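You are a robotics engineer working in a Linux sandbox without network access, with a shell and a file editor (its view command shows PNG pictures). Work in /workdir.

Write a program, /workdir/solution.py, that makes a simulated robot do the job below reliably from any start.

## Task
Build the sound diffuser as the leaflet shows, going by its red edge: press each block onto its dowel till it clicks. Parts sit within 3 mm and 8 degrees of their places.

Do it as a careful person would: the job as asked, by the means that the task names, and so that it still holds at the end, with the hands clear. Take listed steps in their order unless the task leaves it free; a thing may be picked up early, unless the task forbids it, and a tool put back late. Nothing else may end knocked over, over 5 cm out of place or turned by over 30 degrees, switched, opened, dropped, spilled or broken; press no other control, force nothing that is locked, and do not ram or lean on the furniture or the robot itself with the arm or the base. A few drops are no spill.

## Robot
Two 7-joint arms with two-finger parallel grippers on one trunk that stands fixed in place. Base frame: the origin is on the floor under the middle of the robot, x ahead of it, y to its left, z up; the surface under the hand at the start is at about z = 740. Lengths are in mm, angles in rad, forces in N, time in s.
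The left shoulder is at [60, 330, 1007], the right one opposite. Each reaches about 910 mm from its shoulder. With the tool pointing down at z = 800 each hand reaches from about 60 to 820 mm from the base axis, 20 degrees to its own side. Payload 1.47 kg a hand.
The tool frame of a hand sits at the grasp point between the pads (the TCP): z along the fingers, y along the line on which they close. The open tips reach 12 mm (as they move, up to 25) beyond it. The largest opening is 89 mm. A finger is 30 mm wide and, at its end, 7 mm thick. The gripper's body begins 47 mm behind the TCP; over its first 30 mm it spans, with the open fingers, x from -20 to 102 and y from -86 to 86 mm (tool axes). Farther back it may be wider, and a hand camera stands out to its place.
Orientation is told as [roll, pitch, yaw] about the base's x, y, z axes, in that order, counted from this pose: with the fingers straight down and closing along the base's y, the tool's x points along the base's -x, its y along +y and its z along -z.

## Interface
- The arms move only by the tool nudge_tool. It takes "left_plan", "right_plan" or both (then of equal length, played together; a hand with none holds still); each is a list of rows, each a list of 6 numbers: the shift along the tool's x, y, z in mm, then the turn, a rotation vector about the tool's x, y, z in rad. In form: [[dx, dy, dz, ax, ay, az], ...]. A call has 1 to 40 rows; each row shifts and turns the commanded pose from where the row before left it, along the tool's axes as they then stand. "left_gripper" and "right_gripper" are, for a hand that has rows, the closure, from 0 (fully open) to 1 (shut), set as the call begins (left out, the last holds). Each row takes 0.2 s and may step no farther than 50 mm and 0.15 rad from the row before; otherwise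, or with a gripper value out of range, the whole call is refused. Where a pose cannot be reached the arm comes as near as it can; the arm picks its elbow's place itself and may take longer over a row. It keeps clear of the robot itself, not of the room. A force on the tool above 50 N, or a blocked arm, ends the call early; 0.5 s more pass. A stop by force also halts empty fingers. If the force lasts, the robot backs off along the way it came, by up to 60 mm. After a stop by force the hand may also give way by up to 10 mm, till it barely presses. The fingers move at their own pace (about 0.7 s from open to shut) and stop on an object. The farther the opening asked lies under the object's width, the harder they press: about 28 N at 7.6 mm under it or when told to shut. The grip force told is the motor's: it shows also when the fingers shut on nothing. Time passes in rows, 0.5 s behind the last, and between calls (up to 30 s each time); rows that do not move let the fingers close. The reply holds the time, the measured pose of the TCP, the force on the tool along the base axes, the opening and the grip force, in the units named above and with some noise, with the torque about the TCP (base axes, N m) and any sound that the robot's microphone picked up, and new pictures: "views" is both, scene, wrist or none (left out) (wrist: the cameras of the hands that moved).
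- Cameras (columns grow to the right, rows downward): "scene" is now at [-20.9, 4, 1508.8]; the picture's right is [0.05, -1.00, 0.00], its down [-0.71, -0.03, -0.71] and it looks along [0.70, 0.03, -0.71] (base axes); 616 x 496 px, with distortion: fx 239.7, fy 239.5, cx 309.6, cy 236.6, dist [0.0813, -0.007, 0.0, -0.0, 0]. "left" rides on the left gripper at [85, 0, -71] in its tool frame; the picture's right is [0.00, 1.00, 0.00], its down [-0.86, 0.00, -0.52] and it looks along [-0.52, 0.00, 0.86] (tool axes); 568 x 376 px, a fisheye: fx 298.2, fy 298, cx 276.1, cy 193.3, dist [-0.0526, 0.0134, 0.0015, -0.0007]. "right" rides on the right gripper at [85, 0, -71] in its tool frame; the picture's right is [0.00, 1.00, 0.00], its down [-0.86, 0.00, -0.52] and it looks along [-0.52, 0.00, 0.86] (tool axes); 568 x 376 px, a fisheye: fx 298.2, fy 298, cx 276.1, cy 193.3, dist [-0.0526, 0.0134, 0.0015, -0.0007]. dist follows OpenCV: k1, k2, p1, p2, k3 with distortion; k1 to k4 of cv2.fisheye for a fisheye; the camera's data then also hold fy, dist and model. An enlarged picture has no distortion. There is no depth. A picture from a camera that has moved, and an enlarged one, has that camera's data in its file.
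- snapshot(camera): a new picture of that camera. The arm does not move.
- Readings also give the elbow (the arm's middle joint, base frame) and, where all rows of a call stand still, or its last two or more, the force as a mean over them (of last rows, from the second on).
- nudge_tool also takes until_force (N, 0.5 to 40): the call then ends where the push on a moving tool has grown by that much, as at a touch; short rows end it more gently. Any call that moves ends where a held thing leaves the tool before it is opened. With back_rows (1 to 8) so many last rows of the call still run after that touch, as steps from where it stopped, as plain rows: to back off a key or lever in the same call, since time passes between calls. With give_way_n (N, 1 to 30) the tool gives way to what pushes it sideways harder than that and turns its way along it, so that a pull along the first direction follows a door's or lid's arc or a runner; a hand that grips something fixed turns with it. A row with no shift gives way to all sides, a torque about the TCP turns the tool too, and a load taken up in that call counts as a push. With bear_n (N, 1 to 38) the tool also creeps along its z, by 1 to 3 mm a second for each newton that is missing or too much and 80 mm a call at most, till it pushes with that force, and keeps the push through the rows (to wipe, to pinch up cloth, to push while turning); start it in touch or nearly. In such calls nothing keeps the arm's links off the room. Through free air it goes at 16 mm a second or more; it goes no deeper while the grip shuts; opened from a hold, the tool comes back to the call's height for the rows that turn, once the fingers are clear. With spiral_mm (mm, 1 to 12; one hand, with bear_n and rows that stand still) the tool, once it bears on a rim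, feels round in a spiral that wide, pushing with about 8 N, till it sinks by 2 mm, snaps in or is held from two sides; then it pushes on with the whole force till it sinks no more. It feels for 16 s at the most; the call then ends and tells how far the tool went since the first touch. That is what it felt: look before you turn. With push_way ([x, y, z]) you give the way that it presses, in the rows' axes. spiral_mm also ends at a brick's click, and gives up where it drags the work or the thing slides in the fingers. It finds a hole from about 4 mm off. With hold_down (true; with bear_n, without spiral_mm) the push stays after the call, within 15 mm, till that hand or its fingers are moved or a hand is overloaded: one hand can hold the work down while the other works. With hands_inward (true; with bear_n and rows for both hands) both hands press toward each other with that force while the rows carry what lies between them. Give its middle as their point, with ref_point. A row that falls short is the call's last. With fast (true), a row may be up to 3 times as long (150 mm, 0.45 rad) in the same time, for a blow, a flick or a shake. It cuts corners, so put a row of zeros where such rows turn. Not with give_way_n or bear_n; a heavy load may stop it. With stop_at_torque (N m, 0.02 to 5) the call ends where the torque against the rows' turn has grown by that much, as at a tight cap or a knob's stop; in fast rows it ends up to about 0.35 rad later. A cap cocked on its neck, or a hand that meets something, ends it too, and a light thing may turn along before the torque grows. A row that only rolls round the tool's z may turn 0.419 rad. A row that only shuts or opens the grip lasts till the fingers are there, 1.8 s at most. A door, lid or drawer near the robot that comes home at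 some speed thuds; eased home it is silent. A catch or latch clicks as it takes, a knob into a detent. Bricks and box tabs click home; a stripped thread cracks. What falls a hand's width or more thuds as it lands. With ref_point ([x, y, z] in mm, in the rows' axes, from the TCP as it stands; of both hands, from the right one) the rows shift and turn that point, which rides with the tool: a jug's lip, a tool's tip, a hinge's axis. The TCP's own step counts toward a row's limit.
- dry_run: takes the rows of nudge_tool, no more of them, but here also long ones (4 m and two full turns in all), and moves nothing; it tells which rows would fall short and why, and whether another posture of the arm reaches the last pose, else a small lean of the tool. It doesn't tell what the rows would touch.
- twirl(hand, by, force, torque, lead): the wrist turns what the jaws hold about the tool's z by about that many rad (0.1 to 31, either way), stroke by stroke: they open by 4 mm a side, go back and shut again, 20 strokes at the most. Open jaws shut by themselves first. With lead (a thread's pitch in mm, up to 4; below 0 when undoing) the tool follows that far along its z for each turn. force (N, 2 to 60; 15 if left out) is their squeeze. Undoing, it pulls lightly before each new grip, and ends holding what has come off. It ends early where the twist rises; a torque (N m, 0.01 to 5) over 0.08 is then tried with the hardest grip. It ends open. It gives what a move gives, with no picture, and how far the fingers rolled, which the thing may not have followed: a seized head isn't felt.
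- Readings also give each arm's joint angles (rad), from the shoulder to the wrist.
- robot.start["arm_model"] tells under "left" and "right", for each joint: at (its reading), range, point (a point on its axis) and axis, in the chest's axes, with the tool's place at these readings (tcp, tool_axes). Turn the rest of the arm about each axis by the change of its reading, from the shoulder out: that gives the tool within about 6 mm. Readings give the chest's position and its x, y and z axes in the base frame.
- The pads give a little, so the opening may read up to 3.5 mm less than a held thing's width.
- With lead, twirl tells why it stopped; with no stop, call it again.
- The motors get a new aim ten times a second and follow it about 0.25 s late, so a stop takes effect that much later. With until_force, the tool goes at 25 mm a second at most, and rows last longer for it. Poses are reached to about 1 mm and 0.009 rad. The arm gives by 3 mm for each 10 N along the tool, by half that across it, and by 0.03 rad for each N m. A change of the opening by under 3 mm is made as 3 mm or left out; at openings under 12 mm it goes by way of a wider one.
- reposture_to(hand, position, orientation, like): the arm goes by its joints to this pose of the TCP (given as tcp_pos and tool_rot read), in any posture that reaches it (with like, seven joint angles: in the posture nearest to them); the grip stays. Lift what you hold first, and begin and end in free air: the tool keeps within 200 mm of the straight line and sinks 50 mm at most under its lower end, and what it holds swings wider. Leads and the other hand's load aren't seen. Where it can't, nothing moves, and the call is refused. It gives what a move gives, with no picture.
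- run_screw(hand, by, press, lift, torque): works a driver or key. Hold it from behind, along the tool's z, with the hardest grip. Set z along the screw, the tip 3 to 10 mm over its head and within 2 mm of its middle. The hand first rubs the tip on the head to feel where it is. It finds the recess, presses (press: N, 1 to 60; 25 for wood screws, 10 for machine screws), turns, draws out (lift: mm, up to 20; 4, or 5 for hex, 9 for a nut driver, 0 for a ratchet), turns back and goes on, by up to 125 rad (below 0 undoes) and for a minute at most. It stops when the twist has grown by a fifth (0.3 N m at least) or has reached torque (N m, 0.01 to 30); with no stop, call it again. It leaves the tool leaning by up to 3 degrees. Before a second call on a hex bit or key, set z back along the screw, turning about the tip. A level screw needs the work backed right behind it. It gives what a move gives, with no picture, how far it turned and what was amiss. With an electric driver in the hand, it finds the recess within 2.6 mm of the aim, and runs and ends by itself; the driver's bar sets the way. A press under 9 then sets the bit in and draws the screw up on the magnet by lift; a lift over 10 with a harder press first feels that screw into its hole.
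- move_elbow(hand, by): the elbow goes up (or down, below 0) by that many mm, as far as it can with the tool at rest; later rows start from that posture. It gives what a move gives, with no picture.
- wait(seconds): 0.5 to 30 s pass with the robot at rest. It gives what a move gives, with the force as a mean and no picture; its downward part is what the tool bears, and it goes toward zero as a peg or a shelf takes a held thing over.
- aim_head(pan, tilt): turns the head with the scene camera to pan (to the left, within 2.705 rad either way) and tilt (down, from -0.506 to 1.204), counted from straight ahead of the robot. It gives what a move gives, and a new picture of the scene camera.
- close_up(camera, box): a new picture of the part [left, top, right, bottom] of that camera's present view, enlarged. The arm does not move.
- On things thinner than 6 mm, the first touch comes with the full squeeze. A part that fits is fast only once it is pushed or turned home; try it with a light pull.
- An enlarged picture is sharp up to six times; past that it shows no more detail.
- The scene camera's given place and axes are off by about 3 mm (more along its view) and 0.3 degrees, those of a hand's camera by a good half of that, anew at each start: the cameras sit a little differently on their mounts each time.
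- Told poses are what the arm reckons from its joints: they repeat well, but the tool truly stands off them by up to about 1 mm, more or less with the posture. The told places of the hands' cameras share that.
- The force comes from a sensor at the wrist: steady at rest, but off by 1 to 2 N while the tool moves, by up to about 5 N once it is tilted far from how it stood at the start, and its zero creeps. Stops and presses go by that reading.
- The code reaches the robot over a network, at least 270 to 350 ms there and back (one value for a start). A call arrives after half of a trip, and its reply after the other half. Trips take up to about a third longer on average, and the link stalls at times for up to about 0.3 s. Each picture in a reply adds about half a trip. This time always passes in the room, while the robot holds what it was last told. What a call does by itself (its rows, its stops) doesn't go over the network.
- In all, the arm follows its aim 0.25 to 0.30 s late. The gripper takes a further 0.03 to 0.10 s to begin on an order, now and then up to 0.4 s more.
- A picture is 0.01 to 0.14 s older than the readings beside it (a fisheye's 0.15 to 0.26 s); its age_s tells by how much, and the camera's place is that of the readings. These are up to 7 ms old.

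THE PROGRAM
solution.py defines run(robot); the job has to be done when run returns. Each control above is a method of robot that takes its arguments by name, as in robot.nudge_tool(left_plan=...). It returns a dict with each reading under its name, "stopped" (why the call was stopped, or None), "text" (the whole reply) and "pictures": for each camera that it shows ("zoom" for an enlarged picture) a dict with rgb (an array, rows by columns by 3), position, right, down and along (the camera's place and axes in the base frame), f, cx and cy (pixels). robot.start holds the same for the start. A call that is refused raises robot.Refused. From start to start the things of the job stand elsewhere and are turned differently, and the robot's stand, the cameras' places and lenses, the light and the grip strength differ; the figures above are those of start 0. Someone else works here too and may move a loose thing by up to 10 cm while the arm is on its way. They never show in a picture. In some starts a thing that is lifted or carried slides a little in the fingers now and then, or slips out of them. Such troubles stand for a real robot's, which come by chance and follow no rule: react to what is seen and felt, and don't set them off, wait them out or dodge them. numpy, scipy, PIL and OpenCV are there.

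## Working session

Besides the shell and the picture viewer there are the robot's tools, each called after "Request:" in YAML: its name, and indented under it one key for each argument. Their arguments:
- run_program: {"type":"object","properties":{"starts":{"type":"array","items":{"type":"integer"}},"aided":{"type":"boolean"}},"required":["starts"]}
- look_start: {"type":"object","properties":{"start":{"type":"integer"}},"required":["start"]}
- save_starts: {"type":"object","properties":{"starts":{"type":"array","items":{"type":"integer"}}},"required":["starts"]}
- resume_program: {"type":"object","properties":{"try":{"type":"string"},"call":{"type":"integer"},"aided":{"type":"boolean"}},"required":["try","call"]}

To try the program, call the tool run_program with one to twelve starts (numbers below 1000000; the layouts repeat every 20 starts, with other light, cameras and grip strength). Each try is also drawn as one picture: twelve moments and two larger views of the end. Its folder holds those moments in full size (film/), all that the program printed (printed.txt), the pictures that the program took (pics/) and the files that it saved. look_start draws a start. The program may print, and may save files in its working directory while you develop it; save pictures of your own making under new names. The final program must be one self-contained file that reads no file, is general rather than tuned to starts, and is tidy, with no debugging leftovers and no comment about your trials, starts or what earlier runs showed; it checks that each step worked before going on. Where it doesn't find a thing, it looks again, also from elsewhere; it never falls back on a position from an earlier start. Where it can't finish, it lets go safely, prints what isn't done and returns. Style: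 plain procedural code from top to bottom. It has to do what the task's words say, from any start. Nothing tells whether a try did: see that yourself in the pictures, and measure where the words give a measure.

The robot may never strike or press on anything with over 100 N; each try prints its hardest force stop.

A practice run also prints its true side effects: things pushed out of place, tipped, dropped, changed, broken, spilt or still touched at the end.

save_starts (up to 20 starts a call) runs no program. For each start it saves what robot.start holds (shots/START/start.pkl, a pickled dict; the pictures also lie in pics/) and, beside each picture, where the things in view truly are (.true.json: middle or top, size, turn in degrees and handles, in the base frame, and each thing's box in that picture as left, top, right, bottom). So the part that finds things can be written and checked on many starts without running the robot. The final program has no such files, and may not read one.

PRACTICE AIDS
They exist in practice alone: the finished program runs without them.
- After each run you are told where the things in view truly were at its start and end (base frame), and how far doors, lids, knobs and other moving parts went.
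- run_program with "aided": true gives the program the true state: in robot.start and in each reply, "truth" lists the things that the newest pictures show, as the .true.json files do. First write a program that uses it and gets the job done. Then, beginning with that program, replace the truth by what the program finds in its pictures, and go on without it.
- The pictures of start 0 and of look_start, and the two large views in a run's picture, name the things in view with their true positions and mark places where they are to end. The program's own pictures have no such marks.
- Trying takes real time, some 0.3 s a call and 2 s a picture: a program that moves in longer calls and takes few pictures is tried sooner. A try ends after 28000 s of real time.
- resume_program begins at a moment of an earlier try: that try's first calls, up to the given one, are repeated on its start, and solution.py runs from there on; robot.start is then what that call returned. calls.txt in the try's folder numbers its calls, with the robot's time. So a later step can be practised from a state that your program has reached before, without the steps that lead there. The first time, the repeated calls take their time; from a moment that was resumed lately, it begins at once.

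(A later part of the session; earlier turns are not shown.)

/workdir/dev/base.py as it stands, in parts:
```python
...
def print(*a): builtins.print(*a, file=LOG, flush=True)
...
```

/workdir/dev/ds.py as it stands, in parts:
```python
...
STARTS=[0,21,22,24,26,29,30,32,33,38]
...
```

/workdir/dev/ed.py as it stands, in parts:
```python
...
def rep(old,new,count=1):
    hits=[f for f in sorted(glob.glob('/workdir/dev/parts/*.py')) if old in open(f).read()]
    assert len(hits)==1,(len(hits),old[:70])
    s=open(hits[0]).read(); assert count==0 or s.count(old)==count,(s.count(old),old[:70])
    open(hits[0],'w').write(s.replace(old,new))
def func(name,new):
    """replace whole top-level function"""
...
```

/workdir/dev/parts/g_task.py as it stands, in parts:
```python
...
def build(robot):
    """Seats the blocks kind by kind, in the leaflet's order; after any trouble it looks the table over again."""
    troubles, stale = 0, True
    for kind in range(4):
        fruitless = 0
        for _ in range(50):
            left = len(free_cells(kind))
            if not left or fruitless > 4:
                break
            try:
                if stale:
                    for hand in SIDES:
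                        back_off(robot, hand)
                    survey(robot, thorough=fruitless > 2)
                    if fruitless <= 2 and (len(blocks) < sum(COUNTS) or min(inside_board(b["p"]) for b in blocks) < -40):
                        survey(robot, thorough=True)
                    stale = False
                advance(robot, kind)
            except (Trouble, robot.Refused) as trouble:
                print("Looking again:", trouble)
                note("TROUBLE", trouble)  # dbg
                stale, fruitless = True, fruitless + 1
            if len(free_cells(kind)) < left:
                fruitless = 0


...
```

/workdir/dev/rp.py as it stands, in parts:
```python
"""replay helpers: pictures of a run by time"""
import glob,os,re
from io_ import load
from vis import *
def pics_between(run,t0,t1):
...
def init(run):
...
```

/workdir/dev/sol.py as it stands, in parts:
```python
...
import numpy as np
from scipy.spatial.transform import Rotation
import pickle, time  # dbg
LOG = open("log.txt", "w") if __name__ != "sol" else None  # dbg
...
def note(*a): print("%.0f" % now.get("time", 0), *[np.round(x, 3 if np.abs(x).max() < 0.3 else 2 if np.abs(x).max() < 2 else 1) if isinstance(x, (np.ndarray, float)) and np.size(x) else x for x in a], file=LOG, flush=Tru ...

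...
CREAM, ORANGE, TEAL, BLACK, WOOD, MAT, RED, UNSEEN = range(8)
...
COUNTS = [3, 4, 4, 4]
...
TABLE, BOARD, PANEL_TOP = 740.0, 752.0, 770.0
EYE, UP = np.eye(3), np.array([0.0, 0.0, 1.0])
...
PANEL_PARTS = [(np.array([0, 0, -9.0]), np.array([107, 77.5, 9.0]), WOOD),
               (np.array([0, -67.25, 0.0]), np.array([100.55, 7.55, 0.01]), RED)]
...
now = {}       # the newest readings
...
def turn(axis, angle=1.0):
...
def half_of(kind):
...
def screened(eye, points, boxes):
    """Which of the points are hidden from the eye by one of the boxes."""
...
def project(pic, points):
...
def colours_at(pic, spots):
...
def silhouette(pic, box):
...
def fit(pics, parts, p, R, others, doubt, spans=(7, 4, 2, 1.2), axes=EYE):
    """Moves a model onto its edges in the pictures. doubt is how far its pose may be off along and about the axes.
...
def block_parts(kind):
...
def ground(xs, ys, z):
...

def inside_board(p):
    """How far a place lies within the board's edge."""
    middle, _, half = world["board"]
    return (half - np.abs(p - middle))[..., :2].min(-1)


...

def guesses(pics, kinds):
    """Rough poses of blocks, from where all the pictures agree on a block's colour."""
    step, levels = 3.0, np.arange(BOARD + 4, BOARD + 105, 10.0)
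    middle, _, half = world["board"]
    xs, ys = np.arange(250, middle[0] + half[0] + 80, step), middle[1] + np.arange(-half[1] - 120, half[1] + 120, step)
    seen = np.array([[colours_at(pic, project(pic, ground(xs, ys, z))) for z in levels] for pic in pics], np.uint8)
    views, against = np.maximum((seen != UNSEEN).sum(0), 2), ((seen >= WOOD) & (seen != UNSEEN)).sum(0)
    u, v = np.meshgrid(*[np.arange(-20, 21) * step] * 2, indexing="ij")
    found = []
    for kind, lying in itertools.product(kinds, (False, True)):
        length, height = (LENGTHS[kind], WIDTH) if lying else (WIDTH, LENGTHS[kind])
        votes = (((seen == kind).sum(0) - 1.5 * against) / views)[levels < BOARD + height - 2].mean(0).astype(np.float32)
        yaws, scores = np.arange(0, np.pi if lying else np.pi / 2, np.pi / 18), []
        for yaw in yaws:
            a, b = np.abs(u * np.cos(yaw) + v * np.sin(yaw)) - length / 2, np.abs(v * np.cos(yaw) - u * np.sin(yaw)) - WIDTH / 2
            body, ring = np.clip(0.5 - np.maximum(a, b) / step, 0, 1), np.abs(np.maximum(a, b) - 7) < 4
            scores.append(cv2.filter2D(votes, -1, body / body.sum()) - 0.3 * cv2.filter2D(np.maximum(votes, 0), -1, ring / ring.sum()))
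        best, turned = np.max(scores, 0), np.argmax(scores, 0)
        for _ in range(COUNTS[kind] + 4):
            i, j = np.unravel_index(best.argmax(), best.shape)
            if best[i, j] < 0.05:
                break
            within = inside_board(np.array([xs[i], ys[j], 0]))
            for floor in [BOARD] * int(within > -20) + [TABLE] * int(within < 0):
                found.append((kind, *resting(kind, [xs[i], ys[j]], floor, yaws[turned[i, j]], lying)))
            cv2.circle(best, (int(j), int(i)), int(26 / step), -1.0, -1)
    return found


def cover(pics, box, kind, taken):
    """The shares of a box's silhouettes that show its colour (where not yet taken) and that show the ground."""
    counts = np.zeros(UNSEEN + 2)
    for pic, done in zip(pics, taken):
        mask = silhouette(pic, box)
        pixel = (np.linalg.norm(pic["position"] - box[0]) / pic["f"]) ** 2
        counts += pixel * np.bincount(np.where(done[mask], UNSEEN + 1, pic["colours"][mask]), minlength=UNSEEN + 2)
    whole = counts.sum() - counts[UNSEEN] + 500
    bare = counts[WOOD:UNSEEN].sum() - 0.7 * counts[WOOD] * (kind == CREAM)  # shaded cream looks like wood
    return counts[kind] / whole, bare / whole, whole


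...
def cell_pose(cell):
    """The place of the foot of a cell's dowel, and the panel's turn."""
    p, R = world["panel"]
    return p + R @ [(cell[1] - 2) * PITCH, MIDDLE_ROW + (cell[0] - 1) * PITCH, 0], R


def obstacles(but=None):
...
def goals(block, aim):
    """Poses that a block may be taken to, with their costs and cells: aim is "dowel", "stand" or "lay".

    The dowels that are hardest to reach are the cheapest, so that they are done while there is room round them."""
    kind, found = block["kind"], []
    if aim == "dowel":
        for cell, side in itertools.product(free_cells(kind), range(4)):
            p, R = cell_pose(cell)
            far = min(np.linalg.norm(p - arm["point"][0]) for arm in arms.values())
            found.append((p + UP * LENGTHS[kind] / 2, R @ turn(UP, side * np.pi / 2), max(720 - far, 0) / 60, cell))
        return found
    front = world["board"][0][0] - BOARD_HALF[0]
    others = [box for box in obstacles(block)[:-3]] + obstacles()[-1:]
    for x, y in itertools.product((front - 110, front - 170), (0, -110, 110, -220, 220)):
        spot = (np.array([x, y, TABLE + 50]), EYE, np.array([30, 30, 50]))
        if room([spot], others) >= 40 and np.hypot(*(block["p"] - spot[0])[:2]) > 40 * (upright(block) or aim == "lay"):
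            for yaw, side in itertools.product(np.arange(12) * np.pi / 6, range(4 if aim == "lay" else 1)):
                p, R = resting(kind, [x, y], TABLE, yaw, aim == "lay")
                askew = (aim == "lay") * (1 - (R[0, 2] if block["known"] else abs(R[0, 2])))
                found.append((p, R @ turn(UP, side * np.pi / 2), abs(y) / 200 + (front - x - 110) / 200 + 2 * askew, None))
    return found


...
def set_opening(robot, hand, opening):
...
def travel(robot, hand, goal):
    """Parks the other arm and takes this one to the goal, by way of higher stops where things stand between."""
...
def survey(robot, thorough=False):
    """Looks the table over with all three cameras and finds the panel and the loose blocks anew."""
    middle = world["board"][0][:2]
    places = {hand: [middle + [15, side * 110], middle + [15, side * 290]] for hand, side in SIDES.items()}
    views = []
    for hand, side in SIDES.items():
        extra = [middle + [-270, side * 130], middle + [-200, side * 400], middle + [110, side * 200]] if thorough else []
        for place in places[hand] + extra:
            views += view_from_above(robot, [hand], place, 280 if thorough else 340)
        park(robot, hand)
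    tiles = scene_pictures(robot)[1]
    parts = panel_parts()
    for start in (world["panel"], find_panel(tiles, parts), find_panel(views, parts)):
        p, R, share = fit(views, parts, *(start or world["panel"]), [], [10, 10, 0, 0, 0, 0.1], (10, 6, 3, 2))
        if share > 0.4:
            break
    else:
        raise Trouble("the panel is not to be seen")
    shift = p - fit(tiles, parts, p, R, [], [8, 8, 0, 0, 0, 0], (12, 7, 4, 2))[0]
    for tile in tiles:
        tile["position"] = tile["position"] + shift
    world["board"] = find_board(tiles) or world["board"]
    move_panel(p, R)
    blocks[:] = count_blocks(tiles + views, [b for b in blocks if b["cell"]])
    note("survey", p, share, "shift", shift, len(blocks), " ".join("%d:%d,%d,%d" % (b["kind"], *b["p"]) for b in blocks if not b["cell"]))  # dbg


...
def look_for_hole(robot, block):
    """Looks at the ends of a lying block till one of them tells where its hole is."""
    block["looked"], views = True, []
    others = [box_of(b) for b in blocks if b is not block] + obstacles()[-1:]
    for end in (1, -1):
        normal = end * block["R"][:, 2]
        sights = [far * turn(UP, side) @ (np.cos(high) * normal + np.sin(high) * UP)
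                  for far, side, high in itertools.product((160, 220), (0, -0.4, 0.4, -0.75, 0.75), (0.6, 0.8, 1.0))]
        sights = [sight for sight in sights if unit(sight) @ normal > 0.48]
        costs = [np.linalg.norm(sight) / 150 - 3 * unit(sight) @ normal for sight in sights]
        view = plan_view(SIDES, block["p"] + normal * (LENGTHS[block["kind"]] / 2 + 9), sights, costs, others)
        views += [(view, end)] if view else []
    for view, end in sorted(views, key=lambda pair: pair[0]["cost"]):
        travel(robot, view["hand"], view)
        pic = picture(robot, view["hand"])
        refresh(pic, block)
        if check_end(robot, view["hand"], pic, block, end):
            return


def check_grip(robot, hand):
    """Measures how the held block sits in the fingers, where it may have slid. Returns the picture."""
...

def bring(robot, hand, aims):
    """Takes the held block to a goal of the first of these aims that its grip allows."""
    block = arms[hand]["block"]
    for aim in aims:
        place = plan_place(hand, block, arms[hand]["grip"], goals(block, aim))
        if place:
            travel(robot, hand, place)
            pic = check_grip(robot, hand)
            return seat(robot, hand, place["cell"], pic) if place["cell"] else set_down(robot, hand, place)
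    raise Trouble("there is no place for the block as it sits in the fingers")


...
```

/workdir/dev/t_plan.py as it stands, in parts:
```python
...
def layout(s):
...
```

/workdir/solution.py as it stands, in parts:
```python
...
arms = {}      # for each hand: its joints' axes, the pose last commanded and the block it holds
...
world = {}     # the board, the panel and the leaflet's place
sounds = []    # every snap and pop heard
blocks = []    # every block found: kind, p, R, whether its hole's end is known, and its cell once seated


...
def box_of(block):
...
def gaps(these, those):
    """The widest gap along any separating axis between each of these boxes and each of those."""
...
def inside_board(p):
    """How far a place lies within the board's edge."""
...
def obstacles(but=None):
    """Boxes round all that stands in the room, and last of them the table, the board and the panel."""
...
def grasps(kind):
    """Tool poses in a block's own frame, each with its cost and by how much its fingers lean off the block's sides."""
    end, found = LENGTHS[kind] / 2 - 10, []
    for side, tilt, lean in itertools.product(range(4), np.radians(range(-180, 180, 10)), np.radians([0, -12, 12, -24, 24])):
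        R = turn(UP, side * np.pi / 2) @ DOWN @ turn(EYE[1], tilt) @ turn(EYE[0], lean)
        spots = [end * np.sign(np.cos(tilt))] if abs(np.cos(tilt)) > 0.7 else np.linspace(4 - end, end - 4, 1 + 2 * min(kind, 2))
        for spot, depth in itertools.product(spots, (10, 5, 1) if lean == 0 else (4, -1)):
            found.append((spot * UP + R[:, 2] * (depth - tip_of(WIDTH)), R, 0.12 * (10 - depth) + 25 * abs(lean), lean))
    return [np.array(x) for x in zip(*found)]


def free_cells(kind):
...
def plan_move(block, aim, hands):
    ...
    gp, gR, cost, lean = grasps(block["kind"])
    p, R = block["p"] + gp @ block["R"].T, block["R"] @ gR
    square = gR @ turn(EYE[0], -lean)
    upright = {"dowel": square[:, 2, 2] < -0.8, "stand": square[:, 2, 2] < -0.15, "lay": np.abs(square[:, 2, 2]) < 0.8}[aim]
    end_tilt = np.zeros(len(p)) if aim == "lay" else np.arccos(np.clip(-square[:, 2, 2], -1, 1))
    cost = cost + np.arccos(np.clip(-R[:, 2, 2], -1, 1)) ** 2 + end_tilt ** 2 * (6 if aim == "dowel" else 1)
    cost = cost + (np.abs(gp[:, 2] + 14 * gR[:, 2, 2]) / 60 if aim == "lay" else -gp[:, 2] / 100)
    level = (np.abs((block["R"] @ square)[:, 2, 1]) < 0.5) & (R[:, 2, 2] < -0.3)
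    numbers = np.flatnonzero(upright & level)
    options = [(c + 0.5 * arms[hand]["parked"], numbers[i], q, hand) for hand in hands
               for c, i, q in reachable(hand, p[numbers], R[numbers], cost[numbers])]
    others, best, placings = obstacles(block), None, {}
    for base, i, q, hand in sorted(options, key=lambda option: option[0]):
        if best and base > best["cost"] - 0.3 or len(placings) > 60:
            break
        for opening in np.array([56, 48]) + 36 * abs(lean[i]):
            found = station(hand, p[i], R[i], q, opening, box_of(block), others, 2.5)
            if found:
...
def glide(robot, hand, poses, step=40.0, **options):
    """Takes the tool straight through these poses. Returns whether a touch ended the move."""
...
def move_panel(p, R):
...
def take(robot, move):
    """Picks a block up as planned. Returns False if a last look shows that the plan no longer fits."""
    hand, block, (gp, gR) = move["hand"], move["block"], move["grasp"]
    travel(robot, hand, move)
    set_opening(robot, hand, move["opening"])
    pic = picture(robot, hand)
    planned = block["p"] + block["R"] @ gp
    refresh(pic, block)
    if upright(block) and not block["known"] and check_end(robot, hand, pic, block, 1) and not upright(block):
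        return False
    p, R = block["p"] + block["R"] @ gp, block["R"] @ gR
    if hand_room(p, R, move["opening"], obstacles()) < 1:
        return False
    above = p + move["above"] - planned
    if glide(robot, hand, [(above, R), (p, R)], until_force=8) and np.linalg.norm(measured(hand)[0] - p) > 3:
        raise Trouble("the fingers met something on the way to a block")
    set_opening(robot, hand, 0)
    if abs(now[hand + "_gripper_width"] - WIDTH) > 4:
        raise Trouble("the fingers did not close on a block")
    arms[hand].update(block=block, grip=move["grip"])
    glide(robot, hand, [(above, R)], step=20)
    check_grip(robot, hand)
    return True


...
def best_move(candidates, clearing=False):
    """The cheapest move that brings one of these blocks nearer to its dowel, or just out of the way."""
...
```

```bash
cd /workdir/dev; cat ed.py build.sh; ls -la --time-style=full-iso ../runs/013_start0/solution.py ../runs/013_start*/film.png ../runs/012_start21/film.png| cut -c30-; cat > e1.py <<'EOF'
from ed import *
rep("np.radians([0, -12, 12, -24, 24])", "np.radians([0, -12, 12])")
rep("""sounds = []    # every snap and pop heard
""", """sounds = []    # every snap and pop heard
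misses = []    # the tool poses at which the fingers failed to take a block
""")
rep("""    numbers = np.flatnonzero(upright & level)
""", """    for q, Q in misses:
        level &= (np.linalg.norm(p - q, axis=1) > 15) | (np.abs(R[:, :, 1] @ Q[:, 1]) < 0.99) | (R[:, :, 2] @ Q[:, 2] < 0.95)
    numbers = np.flatnonzero(upright & level)
""")
rep("""    above = p + move["above"] - planned
    if glide(""", """    above = p + move["above"] - planned
    misses.append((p, R))
    if glide(""")
rep("""    arms[hand].update(block=block, grip=move["grip"])
""", """    misses.pop()
    arms[hand].update(block=block, grip=move["grip"])
""")
EOF
python e1.py; ./build.sh; cat > t_mc.py <<'EOF'
"""Monte Carlo: a block is moved close to others; is there a move?"""
import sys; args=sys.argv[1:]; sys.argv=sys.argv[:1]
src=open('t_plan.py').read().split("rng=np")[0]; exec(src)
import copy
rng=np.random.default_rng(int(args[0])); res={}; stuck=[]
for n in range(int(args[1])):
    s=STARTS[rng.integers(len(STARTS))]; w,B=layout(s); world.update(w); blocks[:]=B
    k=rng.integers(15); order=sorted(blocks,key=lambda b:b['kind']+rng.random()*.5)
    for b in order[:k]:
        b['cell']=free_cells(b['kind'])[rng.integers(len(free_cells(b['kind'])))]
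    move_panel(*world['panel']); b=order[k]; p0=b['p'].copy(); b['known']=True
    for t in range(300):
        a=rng.random()*6.283; b['p']=p0+rng.uniform(40,100)*np.array([np.cos(a),np.sin(a),0])
        g=gaps([box_of(b)],[box_of(o) for o in blocks if o is not b]+obstacles()[-1:]).min()
        if 8<g<22 and inside_board(b['p'])>25 and b['p'][0]<830: break
    else: continue
    near=[o for o in blocks if not o['cell'] and o is not b and gaps([box_of(b)],[box_of(o)])<45]
    m=best_move([b]); r='direct' if m else 'clear' if best_move(near,clearing=True) else 'STUCK'
    if m and 'lean 0' not in m['info'][0]: r='lean'
    res[r]=res.get(r,0)+1
    if r=='STUCK': print(s,k,b['kind'],b['p'].round(),b['R'][:,2].round(1),'gap %.0f'%g,len(near),world['panel'][0].round()); stuck.append(copy.deepcopy((dict(world),list(blocks),[o is b for o in blocks].index(True))))
print(res); pickle.dump(stuck,open(f'stuck{args[0]}.pkl','wb'))
EOF
(timeout 550 python t_mc.py 1 130 > mc1.txt 2>&1 &) ; timeout 560 python t_plan.py 2>&1 | grep -E "FAIL|moves|Error"; sleep 5; cat mc1.txt
```

```text
import glob
def rep(old,new,count=1):
    hits=[f for f in sorted(glob.glob('/workdir/dev/parts/*.py')) if old in open(f).read()]
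    assert len(hits)==1,(len(hits),old[:70])
    s=open(hits[0]).read(); assert count==0 or s.count(old)==count,(s.count(old),old[:70])
    open(hits[0],'w').write(s.replace(old,new))
def func(name,new):
    """replace whole top-level function"""
    import re
    for f in sorted(glob.glob('/workdir/dev/parts/*.py')):
        s=open(f).read(); m=re.search(r'^def %s\(.*?(?=^def |^# -----|\Z)'%name,s,re.S|re.M)
        if m:
            tail='\n\n\n' if new.strip() else ''
            t=s[:m.start()]+new.strip('\n')+tail+s[m.end():]
            if f.endswith('g_task.py'): t=t.rstrip('\n')+'\n'
            open(f,'w').write(t); return
    raise KeyError(name)
#!/bin/bash
# usage: build.sh [final]
cd /workdir/dev
cat parts/*.py > sol.py
if [ "$1" = final ]; then grep -v '# dbg$' sol.py > ../solution.py; else cp sol.py ../solution.py; fi
python -m py_compile ../solution.py
298 1970-01-01 00:00:00.000000000 +0000 ../runs/012_start21/film.png
782 1970-01-01 00:00:00.000000000 +0000 ../runs/013_start0/film.png
767 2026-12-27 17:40:43.439019976 +0000 ../runs/013_start0/solution.py
102 1970-01-01 00:00:00.000000000 +0000 ../runs/013_start22/film.png
979 1970-01-01 00:00:00.000000000 +0000 ../runs/013_start26/film.png
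907 1970-01-01 00:00:00.000000000 +0000 ../runs/013_start29/film.png
122 1970-01-01 00:00:00.000000000 +0000 ../runs/013_start32/film.png
990 1970-01-01 00:00:00.000000000 +0000 ../runs/013_start38/film.png
  FAIL 3 [816. 156. 771.] [-0.3  1.   0. ]
0 moves 26 time 29
21 moves 23 time 15
22 moves 23 time 14
  FAIL 2 [682. 128. 771.] [-1.  -0.2  0. ]
24 moves 25 time 15
26 moves 25 time 20
  FAIL 2 [723.  89. 771.] [-0.9  0.3  0. ]
  FAIL 3 [822. 120. 771.] [ 0.8 -0.6  0. ]
29 moves 21 time 13
30 moves 27 time 17
32 moves 25 time 12
33 moves 26 time 13
38 moves 28 time 18
21 11 3 [ 732. -118.  771.] [ 0.1  1.  -0. ] gap 16 0 [619. -94. 770.]
{'direct': 107, 'lean': 8, 'STUCK': 1, 'clear': 6}
```

```bash
cd /workdir/dev; cat t_census.py t_sv.py vis.py; cat > e1.py <<'EOF'
from ed import *
rep('''def guesses(pics, kinds):
    """Rough poses of blocks, from where all the pictures agree on a block's colour."""
    step, levels = 3.0, np.arange(BOARD + 4, BOARD + 105, 10.0)
    middle, _, half = world["board"]
    xs, ys = np.arange(250, middle[0] + half[0] + 80, step), middle[1] + np.arange(-half[1] - 120, half[1] + 120, step)
''','''def search_area(step):
    middle, _, half = world["board"]
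    return np.arange(250, middle[0] + half[0] + 80, step), middle[1] + np.arange(-half[1] - 120, half[1] + 120, step)


def guesses(pics, kinds):
    """Rough poses of blocks that stand or lie flat, from where all the pictures agree on a block's colour."""
    step, levels = 3.0, np.arange(BOARD + 4, BOARD + 105, 10.0)
    xs, ys = search_area(step)
''')
rep('''def cover(pics, box, kind, taken):''','''def strays(pics, kind, known):
    """Rough poses in any turn and at any height, for a block that has fallen onto other things; known are their boxes."""
    step = 5.0
    places = np.stack([ground(*search_area(step), z) for z in np.arange(TABLE + 3, TABLE + 200, step)], 2)
    seen = np.array([colours_at(pic, project(pic, places)) for pic in pics], np.uint8)
    likely = (seen == kind).sum(0) > 1
    free = np.array([~screened(pic["position"], places[likely], known) for pic in pics]) & (seen[:, likely] != UNSEEN)
    votes = np.full(likely.shape, -1.0)
    votes[likely] = (free * np.where(seen[:, likely] == kind, 1, -1)).sum(0) / np.maximum(free.sum(0), 3)
    solid, turns, found = ndimage.uniform_filter(votes, 5), Rotation.random(400, random_state=0).as_matrix(), []
    lattice = np.array(list(itertools.product((-0.8, 0, 0.8), (-0.8, 0, 0.8), np.linspace(-0.9, 0.9, 5)))) * half_of(kind)
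    for _ in range(2):
        if solid.max() < 0.1:
            break
        near = np.linalg.norm(places - places.reshape(-1, 3)[solid.argmax()], axis=-1) < 45
        middles = np.argwhere(near)[np.argsort(-solid[near])[:150]]
        spots = middles[:, None, None] + lattice @ turns.swapaxes(1, 2) / step
        scores = ndimage.map_coordinates(votes, np.moveaxis(spots, -1, 0), order=0, cval=-1).mean(-1)
        found += [(places[tuple(middles[scores[:, i].argmax()])], turns[i]) for i in np.argsort(-scores.max(0))[:8]]
        solid[near] = -1
    return found


def cover(pics, box, kind, taken):''')
rep("from scipy.spatial.transform import Rotation\n","from scipy import ndimage\nfrom scipy.spatial.transform import Rotation\n")
EOF
python e1.py
```

```text
from ds import data,truth_blocks,STARTS
from vis import *
import time,sys
for s in [int(a) for a in sys.argv[1:]] or STARTS:
    casts.clear(); P,T=data(s); B=truth_blocks(s); t0=time.time()
    sc=[prep(P[i]) for i in (4,5)]; hs=[prep(P[i]) for i in (8,9,16,17)]
    a=find_panel(sc); b=fit(hs,PANEL_PARTS,*a,[],[10,10,0,0,0,.1],(10,6,3,2))
    for p in sc: p['position']=p['position']+(b[0]-a[0])
    world['board']=find_board(sc); pan=[t for t in T if 'panel' in t['name']][0]
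    fig=read_figure(prep(P[7]))
    lf=find_leaflet(prep(P[3])); print('leaf',lf and (lf[0],lf[1][0].round(),lf[1][2].round()),casts); t1=time.time(); F=count_blocks(sc+hs,[])
    c,R,h=world['board']
    print(s,'board',c.round(),h.round(),'pan',(a[0]-pan['centre'])[:2].round(1),(b[0]-pan['centre'])[:2].round(1),'front dowel x %.0f edge %.0f'%(min((b[0]+b[1]@[u,v,0])[0] for u in(-78,78) for v in(-29.5,48.5)),c[0]-h[0]),None if fig is None else ' '.join(''.join('SLHT'[k] for k in r) for r in fig[::-1]),len(F),'t %.1f %.1f'%(t1-t0,time.time()-t1))
    E=[]
    for t in B:
        f=min(F,key=lambda f:np.linalg.norm(f['p']-t['p'])); e=np.linalg.norm((f['p']-t['p']))
        w=np.degrees(np.arccos(np.abs(f['R'].T@t['R']).max(0).min())); ly=abs(f['R'][2,2])<.5
        if e>6 or f['share']<.5 or f['kind']!=t['kind'] or ly!=t['lying']: print('   BAD',t['kind'],t['p'],t['lying'],f['kind'],f['p'].round(),ly,round(w),round(f['share'],2))
        E.append((e,w,-f['share']))
    print('    mean',np.mean(E,0).round(2),'max',np.max(E,0).round(2))
save([draw(p,[box_of(f) for f in F]) for p in sc+hs],2)
"""redo the census of the survey that ended at time t:  t_sv.py run t [seated cells...]"""
from rp import *
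import sys,sol
run,t=sys.argv[1],float(sys.argv[2]); init(run)
L=open(f'../runs/{run}/log.txt').read().split('\n')
t0=max([0]+[float(l.split()[0]) for l in L if ('TROUBLE' in l or 'figure' in l or 'survey' in l) and float(l.split()[0])<t-1])
its=pics_between(run,t0+1,t+5); k=max(j for j,i in enumerate(its) if i[2]=='scene'); its=its[:k]+its[k+1:k+4]
P=[get(i,56) for i in its]; tiles=P[-3:]; views=[p for p,i in zip(P[:-3],its) if i[2]!='zoom' ]
world.update(board=find_board(tiles),panel=find_panel(tiles))
fig=np.array([[2,1,0,3,1],[1,0,3,0,2],[2,3,1,2,3]])
blocks[:]=[dict(kind=fig[int(c[0]),int(c[1])],cell=(int(c[0]),int(c[1]))) for c in sys.argv[3:]]
p,R,share=fit(views,panel_parts(),*world['panel'],[],[10,10,0,0,0,.1],(10,6,3,2))
shift=p-fit(tiles,panel_parts(),p,R,[],[8,8,0,0,0,0],(12,7,4,2))[0]
for x in tiles: x['position']=x['position']+shift
move_panel(p,R)
import time; t1=time.time()
F=count_blocks(tiles+views,blocks[:])
print(len(views),'views',len(F),'%.1fs'%(time.time()-t1)," ".join("%d:%d,%d,%d(%.1f)"%(b["kind"],*b["p"],b['share']) for b in F if not b["cell"]))
save([draw(p,[box_of(f) for f in F]) for p in [tiles[2]]+views[:3]],2,560)
if os.environ.get('K'):
    k=int(os.environ['K']); pics=tiles+views
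    for kind,p,R in guesses(pics,[k]):
        q,Q,share=fit(pics,block_parts(kind),p,R,[box_of(b) for b in blocks],[8,8,0,0,0,.2],(8,5,3))
        print(p.round(),q.round(),'lying' if abs(Q[2,2])<.5 else 'up','%.2f'%share,np.round(cover(pics,(q,Q,half_of(k)),k,[np.zeros(x['colours'].shape,bool) for x in pics]),2))
import numpy as np,cv2
import sol
from sol import *
PAL=np.array([(200,255,255),(0,128,255),(200,200,0),(255,0,255),(60,140,170),(150,110,80),(0,0,255),(0,0,0)],np.uint8)
def toolpose(pic):
    y=pic['right']; x=-0.857*pic['down']-0.516*pic['along']; x=unit(x); z=np.cross(x,y)
    R=Rotation.from_matrix(np.c_[x,y,z]).as_matrix(); return pic['position']-R@[85,0,-71],R
def prep(pic,w=89,cam=None):
    if pic['position'][2]<1400:
        p,R=toolpose(pic); return masked(classify(pic,cam or "h%d"%(pic.get("cam",0))),w,p,R)
    return classify(pic,'scene')
def draw(pic,boxes,s=1,im=None,col=(0,255,0),others=()):
    if im is None: im=cv2.resize(np.ascontiguousarray(pic['rgb'][:,:,::-1]),None,fx=s,fy=s,interpolation=cv2.INTER_CUBIC)
    for p,R,h in boxes:
        pts,al,a,b=edge_points(h,2.5); P=p+pts@R.T; v=pic['position']-P
        k=((a@R.T*v).sum(1)>0)|((b@R.T*v).sum(1)>0)
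        k&=~screened(pic['position'],P,[o for o in boxes if o[0] is not p])
        for u in (project(pic,P[k])+.5)*s-.5:
            if np.abs(u).max()<5000: cv2.circle(im,(int(round(u[0])),int(round(u[1]))),0,col,-1)
    return im
def save(ims,cols,w=None):
    if w: ims=[cv2.resize(i,(w,int(i.shape[0]*w/i.shape[1])),interpolation=cv2.INTER_AREA) for i in ims]
    H=max(i.shape[0] for i in ims); W=max(i.shape[1] for i in ims)
    ims=[np.pad(i,((0,H-i.shape[0]),(0,W-i.shape[1]),(0,0))) for i in ims]; ims+=[ims[0]*0]*(-len(ims)%cols)
    cv2.imwrite('/workdir/dev/m.png',np.vstack([np.hstack(ims[k:k+cols]) for k in range(0,len(ims),cols)]))
def masked(pic,w,p,R):
    col=pic['colours'].copy()
    for c,Q,h in placed(hand_boxes(w)[:10],p,R): col[silhouette(pic,(c,Q,h+1.5))]=UNSEEN
    return dict(pic,colours=col,plain=pic)
```

```bash
cd /workdir/dev; cat > e1.py <<'EOF'
from ed import *
func("count_blocks",'''
def short_of(found):
    return [kind for kind in range(4) if sum(b["kind"] == kind for b in found) < COUNTS[kind]]


def fitted(pics, kind, p, R, others, flat, spans=(8, 5, 3)):
    """A loose block that is moved from this pose onto its edges; a flat one keeps its height and does not tilt."""
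    doubt = [8, 8, 0, 0, 0, 0.2] if flat else [8, 8, 8, 0.3, 0.3, 0.3]
    p, R, share = fit(pics, block_parts(kind), p, R, [box_of(b) for b in others], doubt, spans)
    if R[2, 2] < -0.1:
        R = R @ turn(EYE[0], np.pi)
    return dict(kind=kind, p=p, R=R, flat=flat, share=share, known=False, cell=None)


def choose(pics, known, tried):
    """The known blocks, and after them those of the tried ones that best explain the rest of the pictures."""
    found, fresh = list(known), known
    taken = [np.zeros(pic["colours"].shape, bool) for pic in pics]
    while True:
        for block in fresh:
            tried = [b for b in tried if b["kind"] in short_of(found) and gaps([box_of(b)], [box_of(block)]) > -6]
            for pic, done in zip(pics, taken):
                done |= silhouette(pic, box_of(block)) & ((pic["colours"] == block["kind"]) | (not block["cell"]))
        merits = [0.0]
        for block in tried:
            own, bare, whole = cover(pics, box_of(block), block["kind"], taken)
            unusual = block["kind"] == CREAM and block["R"][2, 2] < 0.5 or not block["flat"]
            fair = own > 0.3 and bare < 0.25 and block["share"] > (0.2 if block["flat"] else 0.4)
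            merits.append((own - 2 * bare - 0.15 * unusual) * whole * (0.5 + block["share"]) * fair)
        if max(merits) <= 0:
            break
        fresh = [tried[int(np.argmax(merits)) - 1]]
        found += fresh
    for block in found[len(known):]:
        others = [b for b in found if b is not block]
        block.update(fitted(pics, block["kind"], block["p"], block["R"], others, block["flat"], (4, 2.5, 2)))
    return found


def count_blocks(pics, seated):
    """The seated blocks and all loose ones that the pictures show."""
    tried = [fitted(pics, kind, p, R, seated, True) for kind, p, R in guesses(pics, short_of(seated))]
    sure = [b for b in choose(pics, seated, tried) if b["cell"] or b["share"] > 0.55]
    solids = [box_of(b) for b in sure] + fixtures()
    for kind in short_of(sure):
        tried += [fitted(pics, kind, p, R, sure, False, (10, 7, 5, 3)) for p, R in strays(pics, kind, solids)]
    return choose(pics, sure, [b for b in tried if gaps([box_of(b)], fixtures()).min() > -6])
''')
rep('''    p, R = world["panel"]
    return boxes + [(np.array([650, 0, TABLE - 50]), EYE, np.array([600, 900, 50])), world["board"],
                    (p + R @ PANEL_PARTS[0][0], R, PANEL_PARTS[0][1])]
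''','''    return boxes + fixtures()
''')
rep('''def inside_board(p):''','''def fixtures():
    """The boxes of the table, the board and the panel."""
    p, R = world["panel"]
    return [(np.array([650, 0, TABLE - 50]), EYE, np.array([600, 900, 50])), world["board"],
            (p + R @ PANEL_PARTS[0][0], R, PANEL_PARTS[0][1])]


def inside_board(p):''')
rep('''others = [box for box in obstacles(block)[:-3]] + obstacles()[-1:]''','''others = obstacles(block)[:-3] + fixtures()[-1:]''')
rep('''if b is not block] + obstacles()[-1:]''','''if b is not block] + fixtures()[-1:]''')
rep('''    blocks[:] = count_blocks(tiles + views, [b for b in blocks if b["cell"]])
''','''    if len(blocks): pickle.dump((dict(world), [b for b in blocks if b["cell"]], [{k: v for k, v in x.items() if k not in ("smooth", "plain")} for x in tiles + views]), open("sv_%04d.pkl" % now["time"], "wb"))  # dbg
    t0 = time.process_time()  # dbg
    blocks[:] = count_blocks(tiles + views, [b for b in blocks if b["cell"]])
''')
rep('''"shift", shift, len(blocks), " ".join("%d:%d,%d,%d" % (b["kind"], *b["p"]) for''','''"cpu %.0f" % (time.process_time() - t0), len(blocks), " ".join("%d:%d,%d,%d%s" % (b["kind"], *b["p"], "" if b["flat"] else "*") for''')
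rep('''            travel(robot, hand, place)
            pic = check_grip(robot, hand)
''','''            travel(robot, hand, place)
            if place["cell"] and np.random.rand() < SABOTAGE and not block.get("flat") is False: drop(robot, hand)  # dbg
            pic = check_grip(robot, hand)
''')
rep('''def bring(robot, hand, aims):''','''SABOTAGE = 0.2  # dbg
def drop(robot, hand): p, R = arms[hand]["aim"]; note("DROP"); glide(robot, hand, [(p + np.r_[np.random.uniform(-30, 30, 2), 15], R @ turn(EYE[1], np.random.uniform(-.25, .25)))]); set_opening(robot, hand, 50); set_opening(robot, hand, 0)  # dbg
def bring(robot, hand, aims):''')
EOF
python e1.py; ./build.sh; sed -i "s/world\['board'\]=find_board(sc); pan/world['board']=find_board(sc); world['panel']=b[:2]; pan/; s/lf=find_leaflet(prep(P\[3\])); print('leaf'.*casts); t1/t1/" t_census.py; timeout 560 python t_census.py 2>&1 | cut -c1-170
```

```text
0 board [673. -46. 746.] [150. 370.   6.] pan [0.6 0.9] [0.  3.4] front dowel x 586 edge 523 HTLHT LSTSH HLSTL 15 t 1.0 5.2
   BAD 0 [592. 224. 767.] False 0 [592. 226. 767.] False 8 0.39
    mean [ 2.46  6.17 -0.72] max [ 3.7  41.21 -0.39]
21 board [676. -96. 746.] [150. 370.   6.] pan [5.6 2. ] [1.5 0.5] front dowel x 587 edge 526 HTLHT LSTSH HLSTL 15 t 0.9 3.9
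    mean [ 1.32  1.05 -0.74] max [ 1.99  2.99 -0.55]
22 board [ 672. -101.  746.] [150. 370.   6.] pan [-3.6 -5.3] [-0.8 -0.7] front dowel x 586 edge 522 HTLHT LSTSH HLSTL 15 t 0.8 4.0
    mean [ 1.02 10.   -0.77] max [ 1.81 43.81 -0.6 ]
24 board [672. -49. 746.] [150. 370.   6.] pan [-5.   3.8] [-0.   0.8] front dowel x 586 edge 522 HTLHT LSTSH HLSTL 15 t 0.9 5.2
    mean [ 1.32  6.37 -0.71] max [ 2.33 44.   -0.53]
26 board [672.   7. 746.] [150. 370.   6.] pan [-3.  -1.1] [-0.8  0.1] front dowel x 512 edge 522 HTLHT LSTSH HLSTL 15 t 0.9 3.6
    mean [ 1.04  1.76 -0.74] max [ 1.84  3.53 -0.57]
29 board [703. -88. 746.] [150. 370.   6.] pan [ 1.9 -2.8] [-0.6  3. ] front dowel x 616 edge 553 HTLHT LSTSH HLSTL 15 t 1.0 5.5
   BAD 0 [587. 255. 767.] False 0 [587. 256. 767.] False 3 0.49
    mean [ 2.84  3.99 -0.73] max [ 4.21 30.93 -0.49]
30 board [649. -35. 746.] [150. 370.   6.] pan [-3.9  5.8] [-2.  -0.7] front dowel x 563 edge 499 HTLHT LSTSH HLSTL 15 t 0.9 6.3
    mean [ 2.44  6.78 -0.69] max [ 3.54 43.27 -0.51]
32 board [675. -37. 746.] [150. 370.   6.] pan [-0.2 -0.9] [-0.8  1.9] front dowel x 536 edge 525 HTLHT LSTSH HLSTL 15 t 0.7 6.6
   BAD 3 [758. 148. 771.] True 3 [757. 147. 771.] True 1 0.46
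    mean [ 1.92  1.77 -0.64] max [ 2.93 14.75 -0.46]
33 board [663. -45. 746.] [150. 370.   6.] pan [ 6.9 -1.7] [-2.1  2. ] front dowel x 576 edge 513 HTLHT LSTSH HLSTL 15 t 0.8 6.8
   BAD 1 [728. 290. 771.] True 1 [726. 292. 771.] True 8 0.46
    mean [ 2.46  2.85 -0.62] max [ 4.27 21.42 -0.46]
38 board [666. -24. 746.] [150. 370.   6.] pan [-2.8  1. ] [-1.   1.7] front dowel x 503 edge 516 HTLHT LSTSH HLSTL 15 t 0.8 3.5
    mean [ 1.66  2.4  -0.76] max [ 2.24 18.43 -0.55]
```

```bash
cd /workdir/dev; cat > e1.py <<'EOF'
from ed import *
rep("SABOTAGE = 0.2 ","SABOTAGE = 0.13 ")
rep('''    troubles, stale = 0, True
    for kind in range(4):
''','''    stale = True
    for kind in list(range(4)) * 2:
''')
rep('''    """Seats the blocks kind by kind, in the leaflet's order; after any trouble it looks the table over again."""''',
'''    """Seats the blocks kind by kind, in the leaflet's order; after any trouble it looks the table over again.

    A kind that can't be finished gets a second turn at the end."""''')
EOF
python e1.py; ./build.sh
```

```text
(no output)
```

Request:
run_program:
  starts: [3,4,5,7,8,10,11,13,14,15,16,17]

```text
start 3: the program ran to its end; ended at 1186 s after 636 calls; force stops 0; side effects: none; picture: runs/014_start3/film.png
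truly, at the start (base frame, mm): diffuser backing panel middle [616.0, -50.0, 765.0], turned -90.0 degrees; tall diffuser block middle [743.0, 128.0, 771.0], turned -143.0 degrees; tall diffuser block middle [785.0, -162.0, 771.0], turned 94.0 degrees; tall diffuser block middle [803.0, 200.0, 771.0], turned -14.0 degrees; tall diffuser block middle [784.0, -310.0, 771.0], turned 74.0 degrees; high diffuser block middle [674.0, 124.0, 771.0], turned 46.0 degrees; high diffuser block middle [684.0, -210.0, 792.0], turned -90.0 degrees; high diffuser block middle [683.0, 234.0, 771.0], turned -1.0 degrees; high diffuser block middle [684.0, -282.0, 792.0], turned -90.0 degrees; low diffuser block middle [697.0, -417.0, 771.0], turned -80.0 degrees; low diffuser block middle [634.0, 308.0, 771.0], turned 133.0 degrees; low diffuser block middle [595.0, 120.0, 771.0], turned 120.0 degrees; low diffuser block middle [590.0, -224.0, 771.0], turned 92.0 degrees; short diffuser block middle [609.0, 182.0, 767.0], turned -90.0 degrees; short diffuser block middle [566.0, -297.0, 767.0], turned 49.0 degrees; short diffuser block middle [551.0, 297.0, 767.0], turned 175.0 degrees
truly, at the end (base frame, mm): diffuser backing panel middle [618.0, -50.0, 765.0], turned -90.0 degrees; tall diffuser block middle [626.0, -50.0, 823.0], turned 91.0 degrees; tall diffuser block middle [665.0, -10.0, 823.0], turned -89.0 degrees; tall diffuser block middle [665.0, -127.0, 823.0], turned 0.0 degrees; tall diffuser block middle [587.0, -89.0, 823.0], turned -89.0 degrees; high diffuser block middle [626.0, -128.0, 810.0], turned 0.0 degrees; high diffuser block middle [665.0, -88.0, 810.0], turned -90.0 degrees; high diffuser block middle [587.0, 28.0, 810.0], turned -90.0 degrees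; high diffuser block middle [665.0, 29.0, 810.0], turned -90.0 degrees; low diffuser block middle [587.0, -11.0, 798.0], turned 91.0 degrees; low diffuser block middle [626.0, 28.0, 798.0], turned -1.0 degrees; low diffuser block middle [587.0, -128.0, 798.0], turned 90.0 degrees; short diffuser block middle [587.0, -50.0, 785.0], turned 1.0 degrees; short diffuser block middle [626.0, -11.0, 785.0], turned -180.0 degrees
All 15 blocks have clicked onto their dowels.

start 4: the program ran to its end; ended at 4071 s after 1695 calls; force stops 0; side effects: none; picture: runs/014_start4/film.png
truly, at the start (base frame, mm): diffuser backing panel middle [616.0, -50.0, 765.0], turned -90.0 degrees; tall diffuser block middle [759.0, 110.0, 804.0], turned -90.0 degrees; tall diffuser block middle [759.0, -210.0, 804.0], turned -90.0 degrees; tall diffuser block middle [772.0, 197.0, 771.0], turned -72.0 degrees; tall diffuser block middle [791.0, -275.0, 771.0], turned -98.0 degrees; high diffuser block middle [682.0, 127.0, 771.0], turned -171.0 degrees; high diffuser block middle [734.0, -132.0, 771.0], turned -91.0 degrees; high diffuser block middle [684.0, 182.0, 792.0], turned -90.0 degrees; high diffuser block middle [684.0, -227.0, 771.0], turned -159.0 degrees; low diffuser block middle [742.0, -379.0, 771.0], turned 160.0 degrees; low diffuser block middle [677.0, 304.0, 771.0], turned 160.0 degrees; low diffuser block middle [572.0, 120.0, 771.0], turned 88.0 degrees; low diffuser block middle [609.0, -210.0, 779.0], turned -90.0 degrees; short diffuser block middle [563.0, 185.0, 767.0], turned 162.0 degrees; short diffuser block middle [603.0, -268.0, 767.0], turned 112.0 degrees; short diffuser block middle [533.0, 283.0, 767.0], turned -154.0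 degrees
truly, at the end (base frame, mm): diffuser backing panel middle [431.0, -271.0, 760.0], turned -154.0 degrees; tall diffuser block middle [760.0, 109.0, 804.0], turned -90.0 degrees; tall diffuser block middle [358.0, 1.0, 792.0], turned 90.0 degrees; tall diffuser block middle [772.0, 197.0, 771.0], turned -79.0 degrees; tall diffuser block middle [793.0, -275.0, 771.0], turned -109.0 degrees; high diffuser block middle [485.0, -209.0, 808.0], turned 27.0 degrees; high diffuser block middle [528.0, -630.0, 759.0], turned 102.0 degrees; high diffuser block middle [519.0, -279.0, 810.0], turned -153.0 degrees; high diffuser block middle [414.0, -331.0, 804.0], turned 27.0 degrees; low diffuser block middle [503.0, -244.0, 796.0], turned -63.0 degrees; low diffuser block middle [346.0, -278.0, 788.0], turned -64.0 degrees; low diffuser block middle [450.0, -226.0, 794.0], turned -153.0 degrees; low diffuser block middle [450.0, -314.0, 795.0], turned -155.0 degrees; short diffuser block middle [399.0, -296.0, 778.0], turned 27.0 degrees; short diffuser block middle [468.0, -261.0, 782.0], turned 116.0 degrees; short diffuser block middle [416.0, -243.0, 779.0], turned 116.0 degrees
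Looking again: a block slipped out of the fingers
Looking again: the right arm can't go there: it found no way there; nothing moved
Looking again: the right arm can't go there: it found no way there; nothing moved
Looking again: a high block is not where it was
Looking again: a block slipped out of the fingers
Looking again: the right arm can't go there: it found no way there; nothing moved
Looking again: a high block is not where it was
Looking again: a block slipped out of the fingers
Looking again: no hand gets at a high block
Looking again: the panel is not where it was
Looking again: a block did not go onto its dowel
Looking again: a block did not go onto its dowel
Looking again: a block did not go onto its dowel
Looking again: a block did not go onto its dowel
Looking again: no hand gets at a high block
Looking again: a high block is not where it was
Looking again: no hand gets at a high block
Looking again: no hand gets at a high block
Looking again: no hand gets at a high block
Looking again: a block did not go onto its dowel
Looking again: a block did not go onto its dowel
Looking again: a block did not go onto its dowel
Looking again: a block did not go onto its dowel
Looking again: a block did not go onto its dowel
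Not done: blocks still off their dowels: 1 high, 4 tall

start 5: the program ran to its end; ended at 1973 s after 1109 calls; force stops 0; side effects: none; picture: runs/014_start5/film.png
truly, at the start (base frame, mm): diffuser backing panel middle [618.0, 61.0, 765.0], turned -91.0 degrees; tall diffuser block middle [763.0, 219.0, 804.0], turned -91.0 degrees; tall diffuser block middle [738.0, -112.0, 771.0], turned -98.0 degrees; tall diffuser block middle [792.0, 318.0, 771.0], turned 76.0 degrees; tall diffuser block middle [777.0, -173.0, 771.0], turned -144.0 degrees; high diffuser block middle [688.0, 220.0, 792.0], turned -91.0 degrees; high diffuser block middle [683.0, -100.0, 792.0], turned -91.0 degrees; high diffuser block middle [680.0, 319.0, 771.0], turned 45.0 degrees; high diffuser block middle [682.0, -172.0, 792.0], turned -91.0 degrees; low diffuser block middle [630.0, -257.0, 771.0], turned -69.0 degrees; low diffuser block middle [699.0, 403.0, 771.0], turned 125.0 degrees; low diffuser block middle [613.0, 221.0, 779.0], turned -91.0 degrees; low diffuser block middle [608.0, -99.0, 779.0], turned -91.0 degrees; short diffuser block middle [565.0, 287.0, 767.0], turned 167.0 degrees; short diffuser block middle [585.0, -190.0, 767.0], turned -39.0 degrees; short diffuser block middle [589.0, 366.0, 767.0], turned -25.0 degrees
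truly, at the end (base frame, mm): diffuser backing panel middle [616.0, 62.0, 765.0], turned -90.0 degrees; tall diffuser block middle [664.0, -16.0, 823.0], turned -90.0 degrees; tall diffuser block middle [586.0, 24.0, 823.0], turned -180.0 degrees; tall diffuser block middle [625.0, 62.0, 823.0], turned -90.0 degrees; tall diffuser block middle [664.0, 101.0, 823.0], turned 0.0 degrees; high diffuser block middle [664.0, 140.0, 810.0], turned -90.0 degrees; high diffuser block middle [625.0, -16.0, 810.0], turned -90.0 degrees; high diffuser block middle [586.0, 141.0, 810.0], turned -90.0 degrees; high diffuser block middle [664.0, 23.0, 810.0], turned -90.0 degrees; low diffuser block middle [586.0, 102.0, 798.0], turned 90.0 degrees; low diffuser block middle [625.0, 140.0, 798.0], turned -91.0 degrees; low diffuser block middle [664.0, 62.0, 798.0], turned -90.0 degrees; low diffuser block middle [586.0, -15.0, 798.0], turned -90.0 degrees; short diffuser block middle [625.0, 101.0, 785.0], turned -90.0 degrees; short diffuser block middle [586.0, 63.0, 785.0], turned 90.0 degrees
Looking again: a block slipped out of the fingers
Looking again: a short block is not where it was
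Looking again: a short block is not where it was
Looking again: no hand gets at a short block
Looking again: a short block is not where it was
Looking again: a short block is not where it was
Looking again: a block slipped out of the fingers
Looking again: the fingers did not close on a block
Looking again: a block slipped out of the fingers
Looking again: a block slipped out of the fingers
All 15 blocks have clicked onto their dowels.

start 7: the program ran to its end; ended at 3325 s after 1852 calls; force stops 0; side effects: none; picture: runs/014_start7/film.png
truly, at the start (base frame, mm): diffuser backing panel middle [618.0, 8.0, 765.0], turned -90.0 degrees; tall diffuser block middle [803.0, 162.0, 771.0], turned -19.0 degrees; tall diffuser block middle [786.0, -124.0, 771.0], turned -96.0 degrees; tall diffuser block middle [793.0, 252.0, 771.0], turned -74.0 degrees; tall diffuser block middle [761.0, -224.0, 804.0], turned -90.0 degrees; high diffuser block middle [685.0, 168.0, 792.0], turned -90.0 degrees; high diffuser block middle [685.0, -152.0, 792.0], turned -90.0 degrees; high diffuser block middle [687.0, 220.0, 771.0], turned 172.0 degrees; high diffuser block middle [674.0, -236.0, 771.0], turned 11.0 degrees; low diffuser block middle [667.0, -361.0, 771.0], turned -68.0 degrees; low diffuser block middle [638.0, 367.0, 771.0], turned 42.0 degrees; low diffuser block middle [583.0, 158.0, 771.0], turned -150.0 degrees; low diffuser block middle [614.0, -202.0, 771.0], turned 134.0 degrees; short diffuser block middle [606.0, 223.0, 767.0], turned -9.0 degrees; short diffuser block middle [603.0, -274.0, 767.0], turned -138.0 degrees; short diffuser block middle [572.0, 301.0, 767.0], turned -18.0 degrees
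truly, at the end (base frame, mm): diffuser backing panel middle [619.0, 8.0, 765.0], turned -90.0 degrees; tall diffuser block middle [589.0, -31.0, 823.0], turned -90.0 degrees; tall diffuser block middle [667.0, -70.0, 823.0], turned 90.0 degrees; tall diffuser block middle [628.0, 8.0, 823.0], turned 90.0 degrees; tall diffuser block middle [667.0, 47.0, 823.0], turned -90.0 degrees; high diffuser block middle [667.0, 86.0, 810.0], turned -90.0 degrees; high diffuser block middle [667.0, -31.0, 810.0], turned -90.0 degrees; high diffuser block middle [628.0, -70.0, 810.0], turned 180.0 degrees; high diffuser block middle [589.0, 86.0, 810.0], turned 180.0 degrees; low diffuser block middle [417.0, -2.0, 805.0], turned -120.0 degrees; low diffuser block middle [792.0, 13.0, 771.0], turned 39.0 degrees; low diffuser block middle [583.0, 158.0, 771.0], turned -153.0 degrees; low diffuser block middle [614.0, -202.0, 771.0], turned 139.0 degrees; short diffuser block middle [589.0, 8.0, 785.0], turned 90.0 degrees; short diffuser block middle [628.0, 47.0, 785.0], turned -90.0 degrees; short diffuser block middle [427.0, -3.0, 759.0], turned 0.0 degrees
Looking again: a block slipped out of the fingers
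Looking again: a short block is not where it was
Looking again: a short block is not where it was
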